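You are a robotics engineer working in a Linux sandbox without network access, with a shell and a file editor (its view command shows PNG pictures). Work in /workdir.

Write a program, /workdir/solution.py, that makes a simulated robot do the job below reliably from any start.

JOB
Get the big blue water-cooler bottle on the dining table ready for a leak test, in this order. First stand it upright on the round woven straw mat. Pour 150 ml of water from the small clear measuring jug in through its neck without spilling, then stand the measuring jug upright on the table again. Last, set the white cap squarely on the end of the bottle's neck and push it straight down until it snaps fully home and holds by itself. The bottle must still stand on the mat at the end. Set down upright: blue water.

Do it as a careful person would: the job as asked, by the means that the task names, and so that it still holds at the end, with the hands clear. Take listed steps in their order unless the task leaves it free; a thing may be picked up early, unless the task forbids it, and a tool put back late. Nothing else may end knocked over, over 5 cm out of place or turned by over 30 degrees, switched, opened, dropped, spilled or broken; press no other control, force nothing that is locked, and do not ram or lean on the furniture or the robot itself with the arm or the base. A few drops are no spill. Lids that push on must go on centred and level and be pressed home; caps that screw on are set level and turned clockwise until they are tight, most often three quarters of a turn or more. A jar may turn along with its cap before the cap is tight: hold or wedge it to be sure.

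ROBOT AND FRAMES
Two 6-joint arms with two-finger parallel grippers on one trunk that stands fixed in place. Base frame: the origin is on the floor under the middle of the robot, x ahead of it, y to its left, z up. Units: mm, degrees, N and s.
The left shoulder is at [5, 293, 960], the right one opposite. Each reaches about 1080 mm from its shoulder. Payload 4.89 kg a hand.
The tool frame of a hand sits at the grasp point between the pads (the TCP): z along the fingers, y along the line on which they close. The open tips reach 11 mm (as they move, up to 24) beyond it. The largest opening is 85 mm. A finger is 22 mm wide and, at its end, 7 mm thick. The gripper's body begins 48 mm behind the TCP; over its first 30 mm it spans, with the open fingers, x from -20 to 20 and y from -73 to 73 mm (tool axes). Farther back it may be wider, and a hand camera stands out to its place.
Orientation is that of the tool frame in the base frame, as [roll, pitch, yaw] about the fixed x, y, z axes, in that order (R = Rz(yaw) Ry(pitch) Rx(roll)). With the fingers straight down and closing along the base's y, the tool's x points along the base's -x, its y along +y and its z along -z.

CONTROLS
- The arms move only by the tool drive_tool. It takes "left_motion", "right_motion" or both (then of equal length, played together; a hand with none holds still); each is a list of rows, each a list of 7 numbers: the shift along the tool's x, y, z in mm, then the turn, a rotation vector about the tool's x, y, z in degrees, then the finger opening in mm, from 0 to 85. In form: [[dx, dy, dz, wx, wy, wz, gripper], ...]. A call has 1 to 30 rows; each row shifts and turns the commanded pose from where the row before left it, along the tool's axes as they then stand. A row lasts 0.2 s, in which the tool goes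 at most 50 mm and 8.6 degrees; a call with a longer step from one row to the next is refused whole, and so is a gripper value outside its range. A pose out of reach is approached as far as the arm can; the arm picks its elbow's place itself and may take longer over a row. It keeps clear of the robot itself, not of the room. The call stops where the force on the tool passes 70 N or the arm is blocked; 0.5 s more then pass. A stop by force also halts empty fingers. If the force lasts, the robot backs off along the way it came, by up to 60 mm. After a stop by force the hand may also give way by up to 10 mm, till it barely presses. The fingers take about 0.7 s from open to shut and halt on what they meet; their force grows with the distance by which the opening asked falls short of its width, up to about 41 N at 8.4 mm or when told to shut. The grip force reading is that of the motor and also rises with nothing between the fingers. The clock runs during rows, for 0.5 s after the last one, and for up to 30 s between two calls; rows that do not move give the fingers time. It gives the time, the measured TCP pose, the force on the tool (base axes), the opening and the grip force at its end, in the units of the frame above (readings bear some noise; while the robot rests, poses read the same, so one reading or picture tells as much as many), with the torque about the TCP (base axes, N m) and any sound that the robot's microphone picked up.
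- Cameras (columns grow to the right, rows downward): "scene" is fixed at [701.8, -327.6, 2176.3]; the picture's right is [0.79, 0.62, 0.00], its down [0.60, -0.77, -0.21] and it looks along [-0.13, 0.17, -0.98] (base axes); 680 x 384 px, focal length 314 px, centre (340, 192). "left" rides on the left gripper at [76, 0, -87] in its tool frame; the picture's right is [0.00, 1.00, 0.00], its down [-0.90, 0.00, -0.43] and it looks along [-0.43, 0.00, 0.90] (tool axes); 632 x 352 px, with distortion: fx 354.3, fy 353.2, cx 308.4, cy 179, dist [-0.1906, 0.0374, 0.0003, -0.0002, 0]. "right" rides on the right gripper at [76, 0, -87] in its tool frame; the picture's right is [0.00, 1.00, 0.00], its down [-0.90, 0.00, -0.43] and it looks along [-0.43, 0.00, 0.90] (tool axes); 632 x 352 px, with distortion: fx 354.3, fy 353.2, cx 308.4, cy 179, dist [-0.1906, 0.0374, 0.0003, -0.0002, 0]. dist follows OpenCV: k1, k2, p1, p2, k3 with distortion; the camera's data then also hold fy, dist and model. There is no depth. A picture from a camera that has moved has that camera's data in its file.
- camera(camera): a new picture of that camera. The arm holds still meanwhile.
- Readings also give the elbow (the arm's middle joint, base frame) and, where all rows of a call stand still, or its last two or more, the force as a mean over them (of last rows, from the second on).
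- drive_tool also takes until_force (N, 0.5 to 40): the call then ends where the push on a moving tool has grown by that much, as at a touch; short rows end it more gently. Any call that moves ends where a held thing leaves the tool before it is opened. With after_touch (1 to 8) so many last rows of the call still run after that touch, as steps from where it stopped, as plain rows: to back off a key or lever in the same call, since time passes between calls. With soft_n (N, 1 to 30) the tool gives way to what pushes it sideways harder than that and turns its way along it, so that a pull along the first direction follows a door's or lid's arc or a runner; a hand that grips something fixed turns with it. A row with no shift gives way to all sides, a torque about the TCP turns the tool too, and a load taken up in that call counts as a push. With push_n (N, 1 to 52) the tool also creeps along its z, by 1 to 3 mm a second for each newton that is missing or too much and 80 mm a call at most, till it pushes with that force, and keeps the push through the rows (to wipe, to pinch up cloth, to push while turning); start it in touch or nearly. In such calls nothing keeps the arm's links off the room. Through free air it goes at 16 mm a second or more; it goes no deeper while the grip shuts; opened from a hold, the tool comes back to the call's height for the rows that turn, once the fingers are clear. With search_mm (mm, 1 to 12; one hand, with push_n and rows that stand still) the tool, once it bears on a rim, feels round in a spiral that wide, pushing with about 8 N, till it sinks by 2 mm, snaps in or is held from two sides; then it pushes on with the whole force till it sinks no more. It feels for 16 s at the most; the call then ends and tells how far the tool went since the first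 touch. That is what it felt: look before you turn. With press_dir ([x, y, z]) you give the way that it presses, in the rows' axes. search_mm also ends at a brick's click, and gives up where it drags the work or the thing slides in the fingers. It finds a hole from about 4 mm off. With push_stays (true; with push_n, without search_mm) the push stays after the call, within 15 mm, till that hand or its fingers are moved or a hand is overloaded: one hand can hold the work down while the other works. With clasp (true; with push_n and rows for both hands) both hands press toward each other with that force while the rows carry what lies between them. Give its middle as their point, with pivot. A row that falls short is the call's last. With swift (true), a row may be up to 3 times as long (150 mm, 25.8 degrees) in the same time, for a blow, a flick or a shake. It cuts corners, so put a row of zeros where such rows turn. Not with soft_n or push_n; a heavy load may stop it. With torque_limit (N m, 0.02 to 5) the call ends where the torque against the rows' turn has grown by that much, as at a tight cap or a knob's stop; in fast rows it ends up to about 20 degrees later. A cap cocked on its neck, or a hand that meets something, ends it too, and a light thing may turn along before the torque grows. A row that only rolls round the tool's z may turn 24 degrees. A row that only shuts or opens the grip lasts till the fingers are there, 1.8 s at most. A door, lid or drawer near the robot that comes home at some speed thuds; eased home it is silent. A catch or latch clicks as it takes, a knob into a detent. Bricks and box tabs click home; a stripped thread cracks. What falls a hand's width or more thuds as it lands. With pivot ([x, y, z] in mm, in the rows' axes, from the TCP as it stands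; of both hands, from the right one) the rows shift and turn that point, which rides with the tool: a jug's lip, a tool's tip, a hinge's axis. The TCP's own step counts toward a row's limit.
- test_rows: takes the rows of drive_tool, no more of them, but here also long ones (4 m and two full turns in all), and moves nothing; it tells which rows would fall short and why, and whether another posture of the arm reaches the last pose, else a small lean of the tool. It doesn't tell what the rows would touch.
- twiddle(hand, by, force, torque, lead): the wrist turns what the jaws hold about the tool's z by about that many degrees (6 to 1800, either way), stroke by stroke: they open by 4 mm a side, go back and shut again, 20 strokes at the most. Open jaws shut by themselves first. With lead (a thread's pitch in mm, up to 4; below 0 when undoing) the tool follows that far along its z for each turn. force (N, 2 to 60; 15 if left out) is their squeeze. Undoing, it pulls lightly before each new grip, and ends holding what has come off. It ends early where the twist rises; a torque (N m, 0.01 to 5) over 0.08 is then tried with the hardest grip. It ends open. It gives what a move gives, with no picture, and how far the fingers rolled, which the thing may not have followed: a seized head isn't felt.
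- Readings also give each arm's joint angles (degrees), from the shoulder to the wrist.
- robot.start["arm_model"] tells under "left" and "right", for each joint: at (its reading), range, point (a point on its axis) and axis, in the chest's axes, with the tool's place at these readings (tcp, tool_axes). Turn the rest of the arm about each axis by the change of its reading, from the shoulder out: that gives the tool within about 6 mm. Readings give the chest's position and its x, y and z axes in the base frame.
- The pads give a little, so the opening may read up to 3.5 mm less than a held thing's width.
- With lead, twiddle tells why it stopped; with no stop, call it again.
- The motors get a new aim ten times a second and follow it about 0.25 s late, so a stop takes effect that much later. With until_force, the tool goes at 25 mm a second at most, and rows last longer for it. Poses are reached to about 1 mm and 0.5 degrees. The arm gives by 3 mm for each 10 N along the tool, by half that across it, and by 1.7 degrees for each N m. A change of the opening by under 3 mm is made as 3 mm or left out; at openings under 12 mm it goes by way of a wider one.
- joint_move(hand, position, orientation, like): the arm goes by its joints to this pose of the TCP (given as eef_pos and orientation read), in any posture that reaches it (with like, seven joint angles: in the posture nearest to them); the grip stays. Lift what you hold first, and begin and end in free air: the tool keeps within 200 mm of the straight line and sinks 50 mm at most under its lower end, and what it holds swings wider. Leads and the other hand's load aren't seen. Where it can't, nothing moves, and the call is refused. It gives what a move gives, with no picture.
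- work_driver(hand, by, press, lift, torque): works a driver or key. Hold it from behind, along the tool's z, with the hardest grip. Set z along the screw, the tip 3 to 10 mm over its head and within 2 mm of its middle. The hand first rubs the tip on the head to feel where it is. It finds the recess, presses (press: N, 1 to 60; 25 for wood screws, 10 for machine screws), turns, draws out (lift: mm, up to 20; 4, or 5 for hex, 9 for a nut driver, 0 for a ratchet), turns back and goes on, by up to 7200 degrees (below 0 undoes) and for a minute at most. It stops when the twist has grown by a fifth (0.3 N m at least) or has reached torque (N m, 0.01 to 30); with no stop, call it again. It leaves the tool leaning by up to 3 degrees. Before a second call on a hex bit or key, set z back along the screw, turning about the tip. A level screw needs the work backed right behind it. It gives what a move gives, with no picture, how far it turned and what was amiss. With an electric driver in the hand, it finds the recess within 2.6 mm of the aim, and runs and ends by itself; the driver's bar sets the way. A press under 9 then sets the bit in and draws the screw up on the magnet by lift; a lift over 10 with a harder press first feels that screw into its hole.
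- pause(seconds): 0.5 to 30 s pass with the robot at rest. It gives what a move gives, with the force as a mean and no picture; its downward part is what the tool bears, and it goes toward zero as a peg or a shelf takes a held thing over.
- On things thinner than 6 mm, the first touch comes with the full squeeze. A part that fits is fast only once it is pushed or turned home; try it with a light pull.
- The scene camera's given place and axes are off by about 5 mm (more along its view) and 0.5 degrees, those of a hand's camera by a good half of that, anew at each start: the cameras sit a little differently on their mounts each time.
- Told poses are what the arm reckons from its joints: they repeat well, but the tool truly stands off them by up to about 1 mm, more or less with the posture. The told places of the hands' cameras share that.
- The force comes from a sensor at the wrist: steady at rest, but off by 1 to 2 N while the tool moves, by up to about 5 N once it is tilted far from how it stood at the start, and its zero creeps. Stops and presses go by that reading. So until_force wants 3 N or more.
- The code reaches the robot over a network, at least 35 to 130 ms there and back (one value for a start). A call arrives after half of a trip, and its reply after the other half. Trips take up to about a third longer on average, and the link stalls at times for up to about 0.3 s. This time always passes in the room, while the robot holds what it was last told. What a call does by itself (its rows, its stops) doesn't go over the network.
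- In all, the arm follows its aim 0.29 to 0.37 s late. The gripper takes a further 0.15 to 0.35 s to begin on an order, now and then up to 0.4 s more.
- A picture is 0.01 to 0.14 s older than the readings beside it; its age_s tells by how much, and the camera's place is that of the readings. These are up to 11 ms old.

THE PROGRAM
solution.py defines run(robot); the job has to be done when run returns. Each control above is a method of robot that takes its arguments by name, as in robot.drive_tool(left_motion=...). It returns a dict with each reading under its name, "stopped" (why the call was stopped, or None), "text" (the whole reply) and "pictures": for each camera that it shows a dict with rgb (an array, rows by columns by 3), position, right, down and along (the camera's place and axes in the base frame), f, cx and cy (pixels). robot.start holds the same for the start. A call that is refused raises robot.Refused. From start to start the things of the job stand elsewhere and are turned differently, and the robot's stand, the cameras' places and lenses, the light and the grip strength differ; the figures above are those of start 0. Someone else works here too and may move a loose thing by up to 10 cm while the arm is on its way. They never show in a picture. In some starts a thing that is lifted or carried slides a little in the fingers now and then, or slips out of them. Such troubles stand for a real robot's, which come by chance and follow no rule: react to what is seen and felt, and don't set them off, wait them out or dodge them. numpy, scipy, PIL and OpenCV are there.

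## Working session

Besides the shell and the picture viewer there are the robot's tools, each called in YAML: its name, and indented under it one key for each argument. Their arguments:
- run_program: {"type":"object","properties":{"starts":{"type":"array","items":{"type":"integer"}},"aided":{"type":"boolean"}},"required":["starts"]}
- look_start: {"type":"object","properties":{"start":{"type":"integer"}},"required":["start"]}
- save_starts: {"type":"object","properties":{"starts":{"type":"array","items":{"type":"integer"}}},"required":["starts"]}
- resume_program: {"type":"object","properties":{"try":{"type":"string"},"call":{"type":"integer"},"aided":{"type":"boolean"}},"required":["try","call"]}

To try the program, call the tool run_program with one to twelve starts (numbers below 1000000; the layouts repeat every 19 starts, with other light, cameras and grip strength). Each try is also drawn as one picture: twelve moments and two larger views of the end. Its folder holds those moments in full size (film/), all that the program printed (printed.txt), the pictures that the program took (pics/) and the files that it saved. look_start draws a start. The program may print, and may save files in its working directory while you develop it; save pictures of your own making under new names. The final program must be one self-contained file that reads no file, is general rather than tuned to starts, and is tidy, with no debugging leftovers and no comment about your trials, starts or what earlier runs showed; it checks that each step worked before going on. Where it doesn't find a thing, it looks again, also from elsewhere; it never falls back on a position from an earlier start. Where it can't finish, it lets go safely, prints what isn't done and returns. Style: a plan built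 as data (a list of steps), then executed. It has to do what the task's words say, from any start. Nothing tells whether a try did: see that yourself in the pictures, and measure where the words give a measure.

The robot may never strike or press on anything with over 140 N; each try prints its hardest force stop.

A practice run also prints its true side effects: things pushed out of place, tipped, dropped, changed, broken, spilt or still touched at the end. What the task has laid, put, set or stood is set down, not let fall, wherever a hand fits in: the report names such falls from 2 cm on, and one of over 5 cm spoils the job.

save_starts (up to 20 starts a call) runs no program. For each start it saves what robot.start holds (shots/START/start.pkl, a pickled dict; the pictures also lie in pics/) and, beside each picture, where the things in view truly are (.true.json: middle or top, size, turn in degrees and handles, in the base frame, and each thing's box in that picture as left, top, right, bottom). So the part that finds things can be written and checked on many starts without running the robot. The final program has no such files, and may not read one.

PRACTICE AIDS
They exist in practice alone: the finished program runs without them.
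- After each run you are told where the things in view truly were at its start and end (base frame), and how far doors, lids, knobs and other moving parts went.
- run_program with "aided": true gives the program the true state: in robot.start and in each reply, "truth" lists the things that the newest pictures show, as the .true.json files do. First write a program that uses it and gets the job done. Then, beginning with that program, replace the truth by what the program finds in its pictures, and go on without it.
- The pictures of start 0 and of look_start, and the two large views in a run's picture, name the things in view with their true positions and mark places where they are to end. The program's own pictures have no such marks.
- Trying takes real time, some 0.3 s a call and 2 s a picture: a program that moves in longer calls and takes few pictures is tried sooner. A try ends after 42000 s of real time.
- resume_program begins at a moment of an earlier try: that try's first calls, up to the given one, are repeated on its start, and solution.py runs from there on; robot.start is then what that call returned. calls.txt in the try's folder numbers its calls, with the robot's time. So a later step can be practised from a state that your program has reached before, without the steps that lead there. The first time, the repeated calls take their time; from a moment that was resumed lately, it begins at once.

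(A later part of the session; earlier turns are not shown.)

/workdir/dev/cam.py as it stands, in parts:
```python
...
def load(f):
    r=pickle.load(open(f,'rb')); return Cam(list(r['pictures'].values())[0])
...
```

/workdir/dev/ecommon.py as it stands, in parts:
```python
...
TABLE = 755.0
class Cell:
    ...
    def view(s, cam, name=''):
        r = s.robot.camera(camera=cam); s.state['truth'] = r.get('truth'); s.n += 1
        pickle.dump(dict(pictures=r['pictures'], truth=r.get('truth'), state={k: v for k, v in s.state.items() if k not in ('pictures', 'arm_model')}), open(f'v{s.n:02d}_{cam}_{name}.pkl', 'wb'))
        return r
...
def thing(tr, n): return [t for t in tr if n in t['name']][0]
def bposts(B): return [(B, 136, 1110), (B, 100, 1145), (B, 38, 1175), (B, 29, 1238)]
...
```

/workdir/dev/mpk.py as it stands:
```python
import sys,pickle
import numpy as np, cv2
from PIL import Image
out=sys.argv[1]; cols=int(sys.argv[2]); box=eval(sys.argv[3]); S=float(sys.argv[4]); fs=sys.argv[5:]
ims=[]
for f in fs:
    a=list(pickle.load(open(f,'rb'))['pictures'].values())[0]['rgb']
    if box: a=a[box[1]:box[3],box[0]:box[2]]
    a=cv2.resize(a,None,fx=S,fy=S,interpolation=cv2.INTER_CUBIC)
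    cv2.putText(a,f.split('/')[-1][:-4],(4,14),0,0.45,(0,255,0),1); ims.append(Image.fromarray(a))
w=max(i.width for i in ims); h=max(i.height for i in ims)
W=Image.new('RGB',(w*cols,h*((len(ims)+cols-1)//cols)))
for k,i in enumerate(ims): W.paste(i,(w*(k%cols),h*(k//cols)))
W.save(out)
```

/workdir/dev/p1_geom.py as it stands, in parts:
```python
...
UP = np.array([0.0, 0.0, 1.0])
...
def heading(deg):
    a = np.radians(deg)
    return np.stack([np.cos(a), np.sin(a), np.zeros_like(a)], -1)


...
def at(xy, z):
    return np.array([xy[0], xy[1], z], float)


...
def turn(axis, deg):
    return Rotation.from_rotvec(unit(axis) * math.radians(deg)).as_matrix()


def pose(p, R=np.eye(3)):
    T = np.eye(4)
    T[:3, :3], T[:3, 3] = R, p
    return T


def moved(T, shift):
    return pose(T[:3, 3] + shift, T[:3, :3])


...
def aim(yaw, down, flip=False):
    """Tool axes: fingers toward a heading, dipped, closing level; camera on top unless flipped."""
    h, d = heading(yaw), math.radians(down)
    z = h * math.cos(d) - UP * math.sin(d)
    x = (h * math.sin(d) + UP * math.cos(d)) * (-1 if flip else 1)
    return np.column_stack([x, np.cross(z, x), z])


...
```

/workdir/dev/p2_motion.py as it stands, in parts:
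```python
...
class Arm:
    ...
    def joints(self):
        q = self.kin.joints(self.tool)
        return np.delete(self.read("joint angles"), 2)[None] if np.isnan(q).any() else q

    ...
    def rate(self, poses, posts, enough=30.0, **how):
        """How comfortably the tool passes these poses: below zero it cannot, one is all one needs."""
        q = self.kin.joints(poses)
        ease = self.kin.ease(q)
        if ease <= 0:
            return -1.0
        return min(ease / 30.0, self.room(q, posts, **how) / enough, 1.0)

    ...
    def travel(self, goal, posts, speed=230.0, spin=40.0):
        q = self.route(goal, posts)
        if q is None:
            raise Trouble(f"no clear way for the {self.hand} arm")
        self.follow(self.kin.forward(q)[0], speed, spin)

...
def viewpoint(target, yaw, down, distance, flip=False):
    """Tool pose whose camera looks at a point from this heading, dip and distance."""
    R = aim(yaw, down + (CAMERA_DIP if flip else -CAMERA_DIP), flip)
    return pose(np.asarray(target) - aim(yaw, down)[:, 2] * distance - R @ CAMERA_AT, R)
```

View /tmp/a.png

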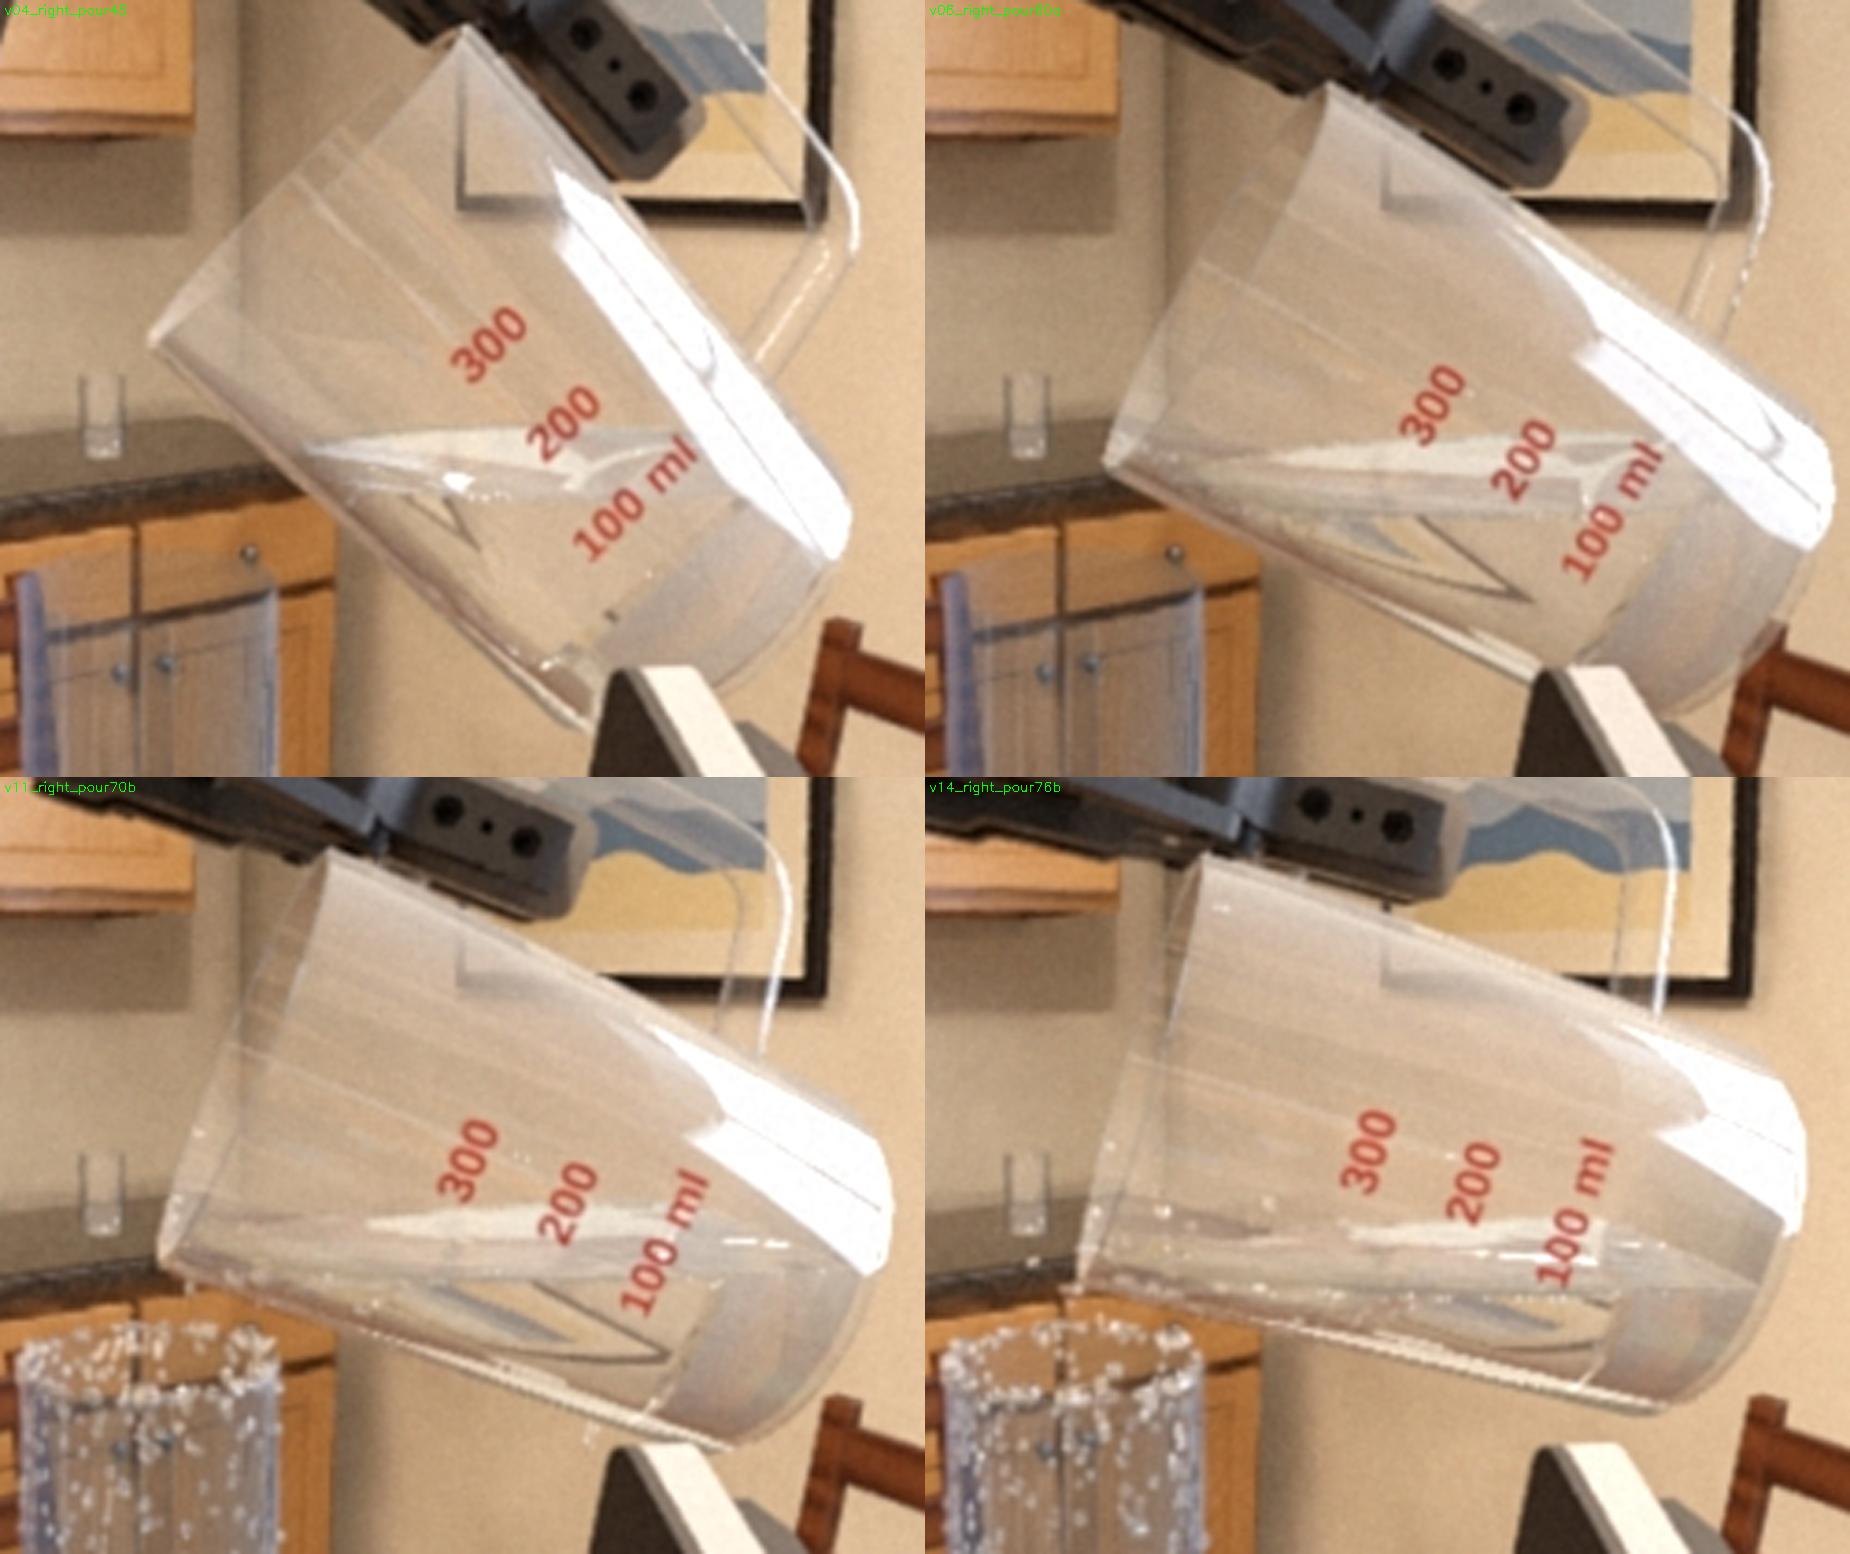

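View /tmp/b.png

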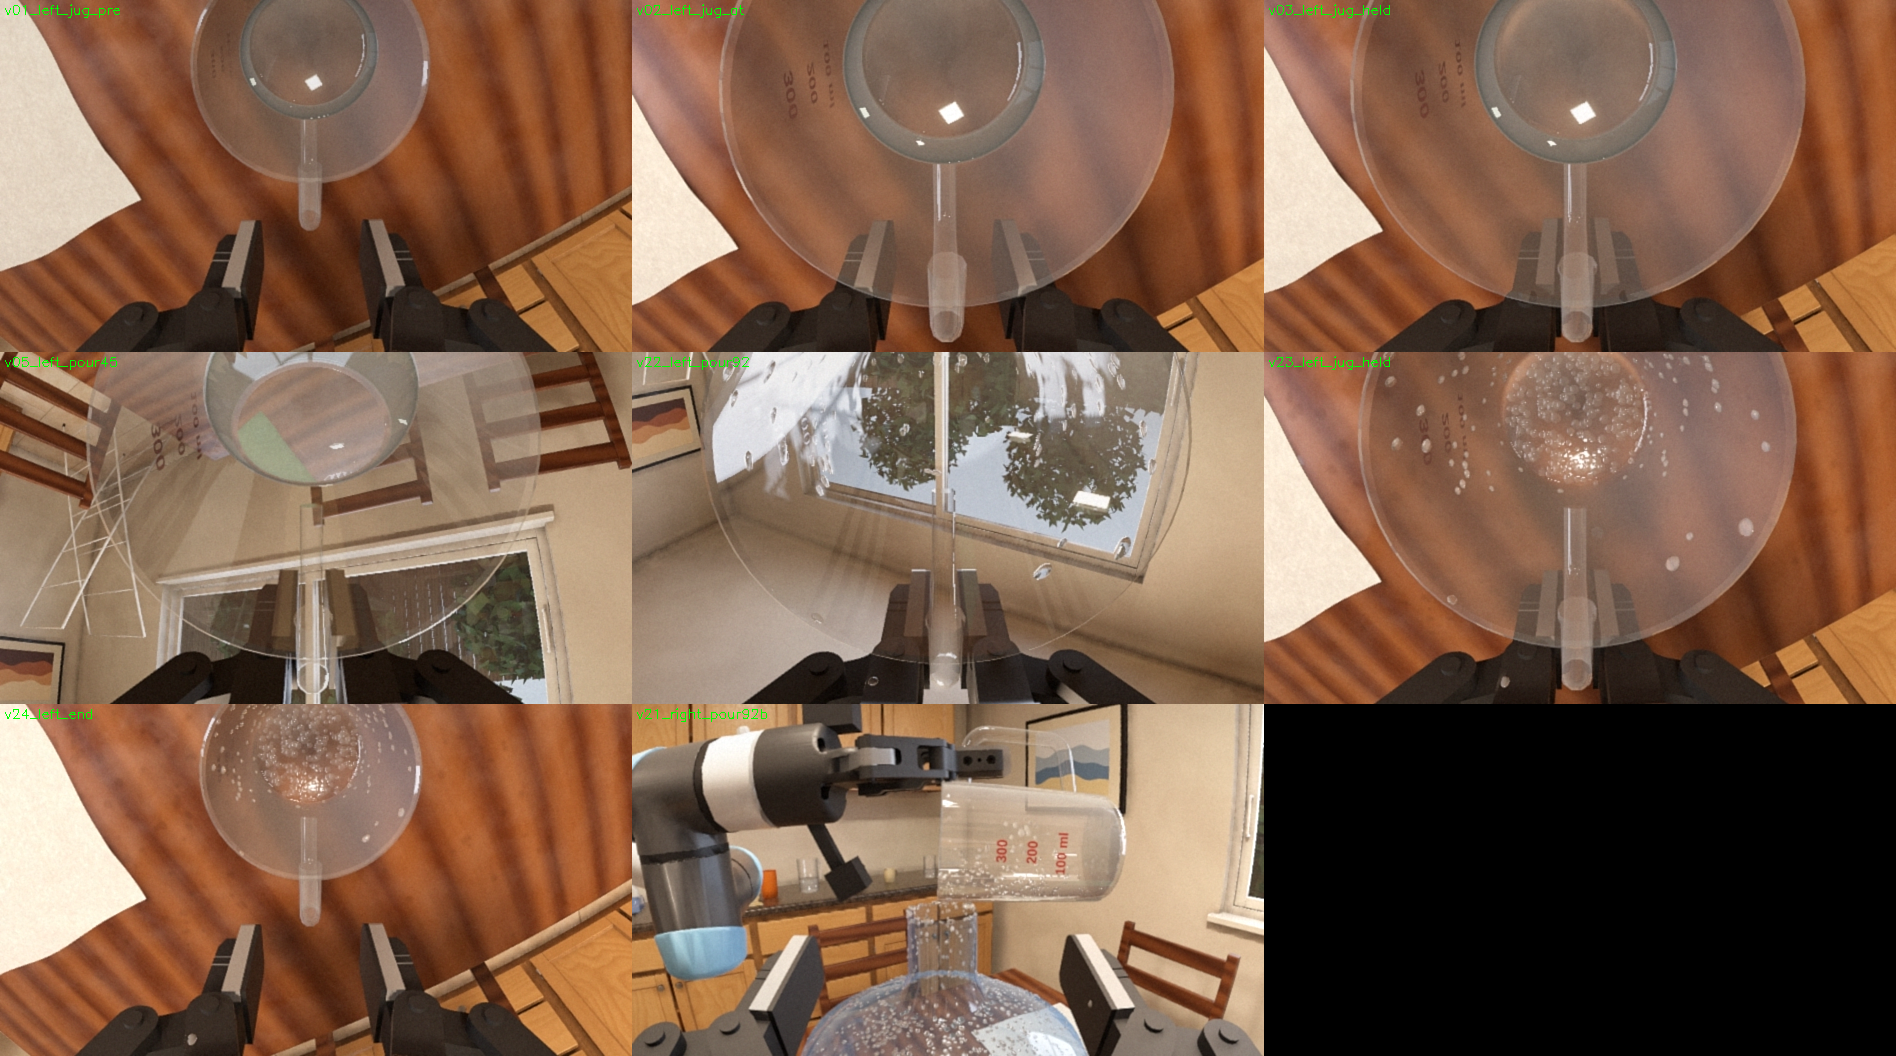

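```bash
cd /workdir; cat > dev/e5.py <<'EOF'
import time
def run(robot):
    t0 = time.time()
    c = Cell(robot); L, R = c.left, c.right
    tr = robot.start['truth']
    pickle.dump(dict(pictures=robot.start['pictures'], truth=tr), open('start.pkl', 'wb'))
    B = np.array(thing(tr, 'gallon')['centre']); M = np.array(thing(tr, 'mat')['centre']); j = thing(tr, 'measuring')
    jy = j['yaw']; J = np.array(j['centre']) - 23.5 * heading(jy)
    posts = bposts(B) + [(J, 46, 880), (J + heading(jy) * 70, 20, 872)]
    def best(arm, poses):
        q = arm.joints
        return max(poses, key=lambda T: arm.rate(T[None], posts) - np.nan_to_num(np.abs(arm.kin.joints(T) - q).max() / 400))
    L.travel(best(L, [viewpoint(at(J + [12, -9, 0], 880), y, 90, 280) for y in range(0, 360, 15)]), posts); c.view('left', 'jug_top')
    G = pose(at(J, TABLE), turn(UP, jy + 180)) @ pose([-59, 0, 105], np.diag([1., -1, -1]))
    L.opening = 36
    P = moved(G, UP * 60)
    if L.rate(P[None], posts) > 0:
        L.travel(P, posts); c.view('left', 'jug_pre')
    else: print('no grasp', L.kin.joints(P))
    G = best(R, [moved(pose(at(B, 1208), aim(y, 40)), -aim(y, 40)[:, 2] * 110) for y in range(20, 100, 10)])
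    R.travel(G, posts); c.view('right', 'neck_pre')
    print('wall', t0 % 10000, time.time() % 10000)
EOF
cat dev/p1_geom.py dev/p2_motion.py dev/ecommon.py dev/e5.py > solution.py
```

```text
(no output)
```

run_program:
  starts: [1,2,3,4,5,6,7,8,10,13,16,18]
  aided: true

```text
start 1: the program ran to its end; ended at 13 s after 6 calls; force stops 0; side effects: none; picture: runs/007_start1/film.png
truly, at the start (base frame, mm): five-gallon water jug middle [624.0, -378.0, 994.0], turned -91.0 degrees; woven place mat middle [543.0, 124.0, 757.0], turned 121.0 degrees; measuring jug middle [713.0, 481.0, 818.0], turned 114.0 degrees; dining table top [650.0, 0.0, 755.0], turned 90.0 degrees
truly, at the end (base frame, mm): five-gallon water jug middle [624.0, -378.0, 994.0], turned -91.0 degrees; woven place mat middle [543.0, 124.0, 757.0], turned 121.0 degrees; measuring jug middle [713.0, 481.0, 818.0], turned 114.0 degrees; dining table top [650.0, 0.0, 755.0], turned 90.0 degrees; water jug cap middle [850.0, 150.0, 771.0], turned 90.0 degrees; white napkin middle [1048.0, 300.0, 756.0], its own corners [[1191.0, 130.0, 757.0], [1216.0, 432.0, 756.0], [913.0, 462.0, 758.0], [893.0, 164.0, 755.0]], 100% lying open
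wall 3705.3157415390015 3735.426757335663

start 2: the program ran to its end; ended at 12 s after 6 calls; force stops 0; side effects: none; picture: runs/007_start2/film.png
truly, at the start (base frame, mm): five-gallon water jug middle [555.0, -233.0, 994.0], turned 92.0 degrees; woven place mat middle [541.0, 72.0, 757.0], turned -36.0 degrees; measuring jug middle [522.0, 363.0, 818.0], turned 49.0 degrees; dining table top [650.0, 100.0, 755.0], turned 90.0 degrees
truly, at the end (base frame, mm): five-gallon water jug middle [555.0, -233.0, 994.0], turned 92.0 degrees; woven place mat middle [541.0, 72.0, 757.0], turned -36.0 degrees; measuring jug middle [522.0, 363.0, 818.0], turned 49.0 degrees; dining table top [650.0, 100.0, 755.0], turned 90.0 degrees; water jug cap middle [850.0, 250.0, 771.0], turned 90.0 degrees
wall 3658.5090639591217 3679.9595415592194

start 3: the program ran to its end; ended at 14 s after 6 calls; force stops 0; side effects: none; picture: runs/007_start3/film.png
truly, at the start (base frame, mm): five-gallon water jug middle [664.0, -179.0, 994.0], turned -104.0 degrees; woven place mat middle [641.0, 235.0, 757.0], turned 76.0 degrees; measuring jug middle [535.0, 507.0, 818.0], turned -118.0 degrees; dining table top [650.0, 50.0, 755.0], turned 90.0 degrees
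truly, at the end (base frame, mm): five-gallon water jug middle [664.0, -179.0, 994.0], turned -104.0 degrees; woven place mat middle [641.0, 235.0, 757.0], turned 76.0 degrees; measuring jug middle [535.0, 507.0, 818.0], turned -118.0 degrees; dining table top [650.0, 50.0, 755.0], turned 90.0 degrees
wall 3705.259426832199 3737.026654481888

start 4: the program ran to its end; ended at 15 s after 6 calls; force stops 0; side effects: none; picture: runs/007_start4/film.png
truly, at the start (base frame, mm): five-gallon water jug middle [544.0, -150.0, 994.0], turned 172.0 degrees; woven place mat middle [575.0, 194.0, 757.0], turned -23.0 degrees; measuring jug middle [487.0, 459.0, 818.0], turned -137.0 degrees; dining table top [650.0, 50.0, 755.0], turned 90.0 degrees
truly, at the end (base frame, mm): five-gallon water jug middle [544.0, -150.0, 994.0], turned 172.0 degrees; woven place mat middle [575.0, 194.0, 757.0], turned -23.0 degrees; measuring jug middle [487.0, 459.0, 818.0], turned -137.0 degrees; dining table top [650.0, 50.0, 755.0], turned 90.0 degrees
wall 3658.5062549114227 3685.390745639801

start 5: the program ran to its end; ended at 13 s after 6 calls; force stops 0; side effects: none; picture: runs/007_start5/film.png
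truly, at the start (base frame, mm): five-gallon water jug middle [657.0, -197.0, 994.0], turned -18.0 degrees; woven place mat middle [559.0, 181.0, 757.0], turned -142.0 degrees; measuring jug middle [735.0, 410.0, 818.0], turned -5.0 degrees; dining table top [650.0, 50.0, 755.0], turned 90.0 degrees
truly, at the end (base frame, mm): five-gallon water jug middle [657.0, -197.0, 994.0], turned -18.0 degrees; woven place mat middle [559.0, 181.0, 757.0], turned -142.0 degrees; measuring jug middle [735.0, 410.0, 818.0], turned -5.0 degrees; dining table top [650.0, 50.0, 755.0], turned 90.0 degrees; water jug cap middle [850.0, 200.0, 771.0], turned 90.0 degrees; white napkin middle [1048.0, 350.0, 756.0], its own corners [[1191.0, 180.0, 757.0], [1216.0, 482.0, 756.0], [913.0, 512.0, 758.0], [893.0, 214.0, 755.0]], 100% lying open
wall 3706.05598115921 3734.4145090579987

start 6: the program ran to its end; ended at 14 s after 6 calls; force stops 0; side effects: none; picture: runs/007_start6/film.png
truly, at the start (base frame, mm): five-gallon water jug middle [568.0, -312.0, 994.0], turned 95.0 degrees; woven place mat middle [766.0, 38.0, 757.0], turned -27.0 degrees; measuring jug middle [535.0, 363.0, 818.0], turned 128.0 degrees; dining table top [650.0, 100.0, 755.0], turned 90.0 degrees
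truly, at the end (base frame, mm): five-gallon water jug middle [568.0, -312.0, 994.0], turned 95.0 degrees; woven place mat middle [766.0, 38.0, 757.0], turned -27.0 degrees; measuring jug middle [535.0, 363.0, 818.0], turned 128.0 degrees; dining table top [650.0, 100.0, 755.0], turned 90.0 degrees; water jug cap middle [850.0, 250.0, 771.0], turned 90.0 degrees
wall 3753.553787946701 3777.7620079517365

start 7: the program ran to its end; ended at 14 s after 6 calls; force stops 0; side effects: none; picture: runs/007_start7/film.png
truly, at the start (base frame, mm): five-gallon water jug middle [736.0, -382.0, 994.0], turned -92.0 degrees; woven place mat middle [552.0, 26.0, 757.0], turned 155.0 degrees; measuring jug middle [499.0, 394.0, 818.0], turned -127.0 degrees; dining table top [650.0, 50.0, 755.0], turned 90.0 degrees
truly, at the end (base frame, mm): five-gallon water jug middle [736.0, -382.0, 994.0], turned -92.0 degrees; woven place mat middle [552.0, 26.0, 757.0], turned 155.0 degrees; measuring jug middle [499.0, 394.0, 818.0], turned -127.0 degrees; dining table top [650.0, 50.0, 755.0], turned 90.0 degrees; water jug cap middle [850.0, 200.0, 771.0], turned 90.0 degrees
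wall 3753.310789346695 3776.480355501175

start 8: the program ran to its end; ended at 13 s after 6 calls; force stops 0; side effects: none; picture: runs/007_start8/film.png
truly, at the start (base frame, mm): five-gallon water jug middle [701.0, -328.0, 994.0], turned 4.0 degrees; woven place mat middle [572.0, 167.0, 757.0], turned 36.0 degrees; measuring jug middle [474.0, 538.0, 818.0], turned 99.0 degrees; dining table top [650.0, 0.0, 755.0], turned 90.0 degrees
truly, at the end (base frame, mm): five-gallon water jug middle [701.0, -328.0, 994.0], turned 4.0 degrees; woven place mat middle [572.0, 167.0, 757.0], turned 36.0 degrees; measuring jug middle [474.0, 538.0, 818.0], turned 99.0 degrees; dining table top [650.0, 0.0, 755.0], turned 90.0 degrees
wall 3658.512470960617 3683.35543012619

start 10: the program ran to its end; ended at 14 s after 6 calls; force stops 0; side effects: none; picture: runs/007_start10/film.png
truly, at the start (base frame, mm): five-gallon water jug middle [668.0, -297.0, 994.0], turned 64.0 degrees; woven place mat middle [541.0, 53.0, 757.0], turned -106.0 degrees; measuring jug middle [812.0, 549.0, 818.0], turned -22.0 degrees; dining table top [650.0, 50.0, 755.0], turned 90.0 degrees
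truly, at the end (base frame, mm): five-gallon water jug middle [668.0, -297.0, 994.0], turned 64.0 degrees; woven place mat middle [541.0, 53.0, 757.0], turned -106.0 degrees; measuring jug middle [812.0, 549.0, 818.0], turned -22.0 degrees; dining table top [650.0, 50.0, 755.0], turned 90.0 degrees; white napkin middle [1048.0, 350.0, 756.0], its own corners [[1191.0, 181.0, 757.0], [1216.0, 483.0, 756.0], [913.0, 513.0, 758.0], [893.0, 214.0, 755.0]], 100% lying open; water jug cap middle [850.0, 200.0, 771.0], turned 90.0 degrees
wall 3752.458776473999 3778.0620975494385

start 13: the program ran to its end; ended at 9 s after 4 calls; force stops 0; side effects: none; picture: runs/007_start13/film.png
truly, at the start (base frame, mm): five-gallon water jug middle [678.0, -230.0, 994.0], turned -154.0 degrees; woven place mat middle [542.0, 144.0, 757.0], turned -24.0 degrees; measuring jug middle [774.0, 431.0, 818.0], turned -167.0 degrees; dining table top [650.0, 50.0, 755.0], turned 90.0 degrees
truly, at the end (base frame, mm): five-gallon water jug middle [678.0, -230.0, 994.0], turned -154.0 degrees; woven place mat middle [542.0, 144.0, 757.0], turned -24.0 degrees; measuring jug middle [774.0, 431.0, 818.0], turned -167.0 degrees; dining table top [650.0, 50.0, 755.0], turned 90.0 degrees; water jug cap middle [850.0, 200.0, 771.0], turned 90.0 degrees; white napkin middle [1048.0, 350.0, 756.0], its own corners [[1191.0, 181.0, 757.0], [1216.0, 483.0, 756.0], [913.0, 513.0, 758.0], [893.0, 214.0, 755.0]], 100% lying open
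no grasp [[ -11.61847758   29.83363649   85.32701629  115.16065278   90.
  -178.61847758]]
wall 3658.5082144737244 3674.5223803520203

start 16: the program ran to its end; ended at 14 s after 6 calls; force stops 0; side effects: none; picture: runs/007_start16/film.png
truly, at the start (base frame, mm): five-gallon water jug middle [658.0, -212.0, 994.0], turned 131.0 degrees; woven place mat middle [589.0, 256.0, 757.0], turned -115.0 degrees; measuring jug middle [853.0, 455.0, 818.0], turned 39.0 degrees; dining table top [700.0, 50.0, 755.0], turned 90.0 degrees
truly, at the end (base frame, mm): five-gallon water jug middle [658.0, -212.0, 994.0], turned 131.0 degrees; woven place mat middle [589.0, 256.0, 757.0], turned -115.0 degrees; measuring jug middle [853.0, 455.0, 818.0], turned 39.0 degrees; dining table top [700.0, 50.0, 755.0], turned 90.0 degrees; white napkin middle [1098.0, 351.0, 756.0], its own corners [[1241.0, 181.0, 757.0], [1266.0, 483.0, 756.0], [963.0, 513.0, 758.0], [943.0, 214.0, 755.0]], 100% lying open; water jug cap middle [900.0, 200.0, 771.0], turned 90.0 degrees
wall 3705.191476583481 3734.143991947174

start 18: the program ran to its end; ended at 12 s after 6 calls; force stops 0; side effects: none; picture: runs/007_start18/film.png
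truly, at the start (base frame, mm): five-gallon water jug middle [640.0, -108.0, 994.0], turned 9.0 degrees; woven place mat middle [596.0, 287.0, 757.0], turned 13.0 degrees; measuring jug middle [568.0, 529.0, 818.0], turned -34.0 degrees; dining table top [700.0, 50.0, 755.0], turned 90.0 degrees
truly, at the end (base frame, mm): five-gallon water jug middle [640.0, -108.0, 994.0], turned 9.0 degrees; woven place mat middle [596.0, 287.0, 757.0], turned 13.0 degrees; measuring jug middle [568.0, 529.0, 818.0], turned -34.0 degrees; dining table top [700.0, 50.0, 755.0], turned 90.0 degrees
wall 3753.3372523784637 3773.524403810501
```

```bash
cd /workdir; tail -n 2 runs/0{07,08,09,10,11,12,13,14,15,16,17,18}*/printed.txt | grep -v '^$' | paste - - | cut -c1-150; python3 dev/mpk.py /tmp/a.png 4 "(130,0,490,290)" 1.3 runs/0{07,08,09,10,11,12,13,14,15,16,17,18}*/*jug_pre.pkl; python3 dev/mpk.py /tmp/b.png 6 "(170,50,450,310)" 1.1 runs/0{07,08,09,10,11,12,13,14,15,16,17,18}*/*jug_top.pkl
```

```text
==> runs/007_start1/printed.txt <==	wall 3705.3157415390015 3735.426757335663
==> runs/007_start10/printed.txt <==	wall 3752.458776473999 3778.0620975494385
==> runs/007_start13/printed.txt <==	  -178.61847758]]
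wall 3658.5082144737244 3674.5223803520203	==> runs/007_start16/printed.txt <==
wall 3705.191476583481 3734.143991947174	==> runs/007_start18/printed.txt <==
wall 3753.3372523784637 3773.524403810501	==> runs/007_start2/printed.txt <==
wall 3658.5090639591217 3679.9595415592194	==> runs/007_start3/printed.txt <==
wall 3705.259426832199 3737.026654481888	==> runs/007_start4/printed.txt <==
wall 3658.5062549114227 3685.390745639801	==> runs/007_start5/printed.txt <==
wall 3706.05598115921 3734.4145090579987	==> runs/007_start6/printed.txt <==
wall 3753.553787946701 3777.7620079517365	==> runs/007_start7/printed.txt <==
wall 3753.310789346695 3776.480355501175	==> runs/007_start8/printed.txt <==
wall 3658.512470960617 3683.35543012619	tail: cannot open 'runs/008*/printed.txt' for reading: No such file or directory
tail: cannot open 'runs/009*/printed.txt' for reading: No such file or directory
tail: cannot open 'runs/010*/printed.txt' for reading: No such file or directory
tail: cannot open 'runs/011*/printed.txt' for reading: No such file or directory
tail: cannot open 'runs/012*/printed.txt' for reading: No such file or directory
tail: cannot open 'runs/013*/printed.txt' for reading: No such file or directory
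tail: cannot open 'runs/014*/printed.txt' for reading: No such file or directory
tail: cannot open 'runs/015*/printed.txt' for reading: No such file or directory
tail: cannot open 'runs/016*/printed.txt' for reading: No such file or directory
tail: cannot open 'runs/017*/printed.txt' for reading: No such file or directory
tail: cannot open 'runs/018*/printed.txt' for reading: No such file or directory
Traceback (most recent call last):
  File "/workdir/dev/mpk.py", line 7, in <module>
    a=list(pickle.load(open(f,'rb'))['pictures'].values())[0]['rgb']
                       ~~~~^^^^^^^^
FileNotFoundError: [Errno 2] No such file or directory: 'runs/008*/*jug_pre.pkl'
Traceback (most recent call last):
  File "/workdir/dev/mpk.py", line 7, in <module>
    a=list(pickle.load(open(f,'rb'))['pictures'].values())[0]['rgb']
                       ~~~~^^^^^^^^
FileNotFoundError: [Errno 2] No such file or directory: 'runs/008*/*jug_top.pkl'
```

```bash
cd /workdir; cat > dev/mpk.py <<'EOF'
import sys,pickle
import numpy as np, cv2
from PIL import Image
out=sys.argv[1]; cols=int(sys.argv[2]); box=eval(sys.argv[3]); S=float(sys.argv[4]); fs=sys.argv[5:]
ims=[]
for f in fs:
    a=list(pickle.load(open(f,'rb'))['pictures'].values())[0]['rgb']
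    if box: a=a[box[1]:box[3],box[0]:box[2]]
    a=cv2.resize(a,None,fx=S,fy=S,interpolation=cv2.INTER_CUBIC)
    cv2.putText(a,f[5:-4].replace('start',''),(4,14),0,0.45,(0,255,0),1); ims.append(Image.fromarray(a))
w=max(i.width for i in ims); h=max(i.height for i in ims)
W=Image.new('RGB',(w*cols,h*((len(ims)+cols-1)//cols)))
for k,i in enumerate(ims): W.paste(i,(w*(k%cols),h*(k//cols)))
W.save(out)
EOF
python3 dev/mpk.py /tmp/a.png 4 "(150,0,470,260)" 1.2 runs/007*/*jug_pre.pkl; python3 dev/mpk.py /tmp/b.png 6 "(190,60,430,300)" 1.1 runs/007*/*jug_top.pkl; python3 dev/mpk.py /tmp/c.png 4 "(130,60,490,352)" 1 runs/007*/*neck_pre.pkl
```

```text
(no output)
```

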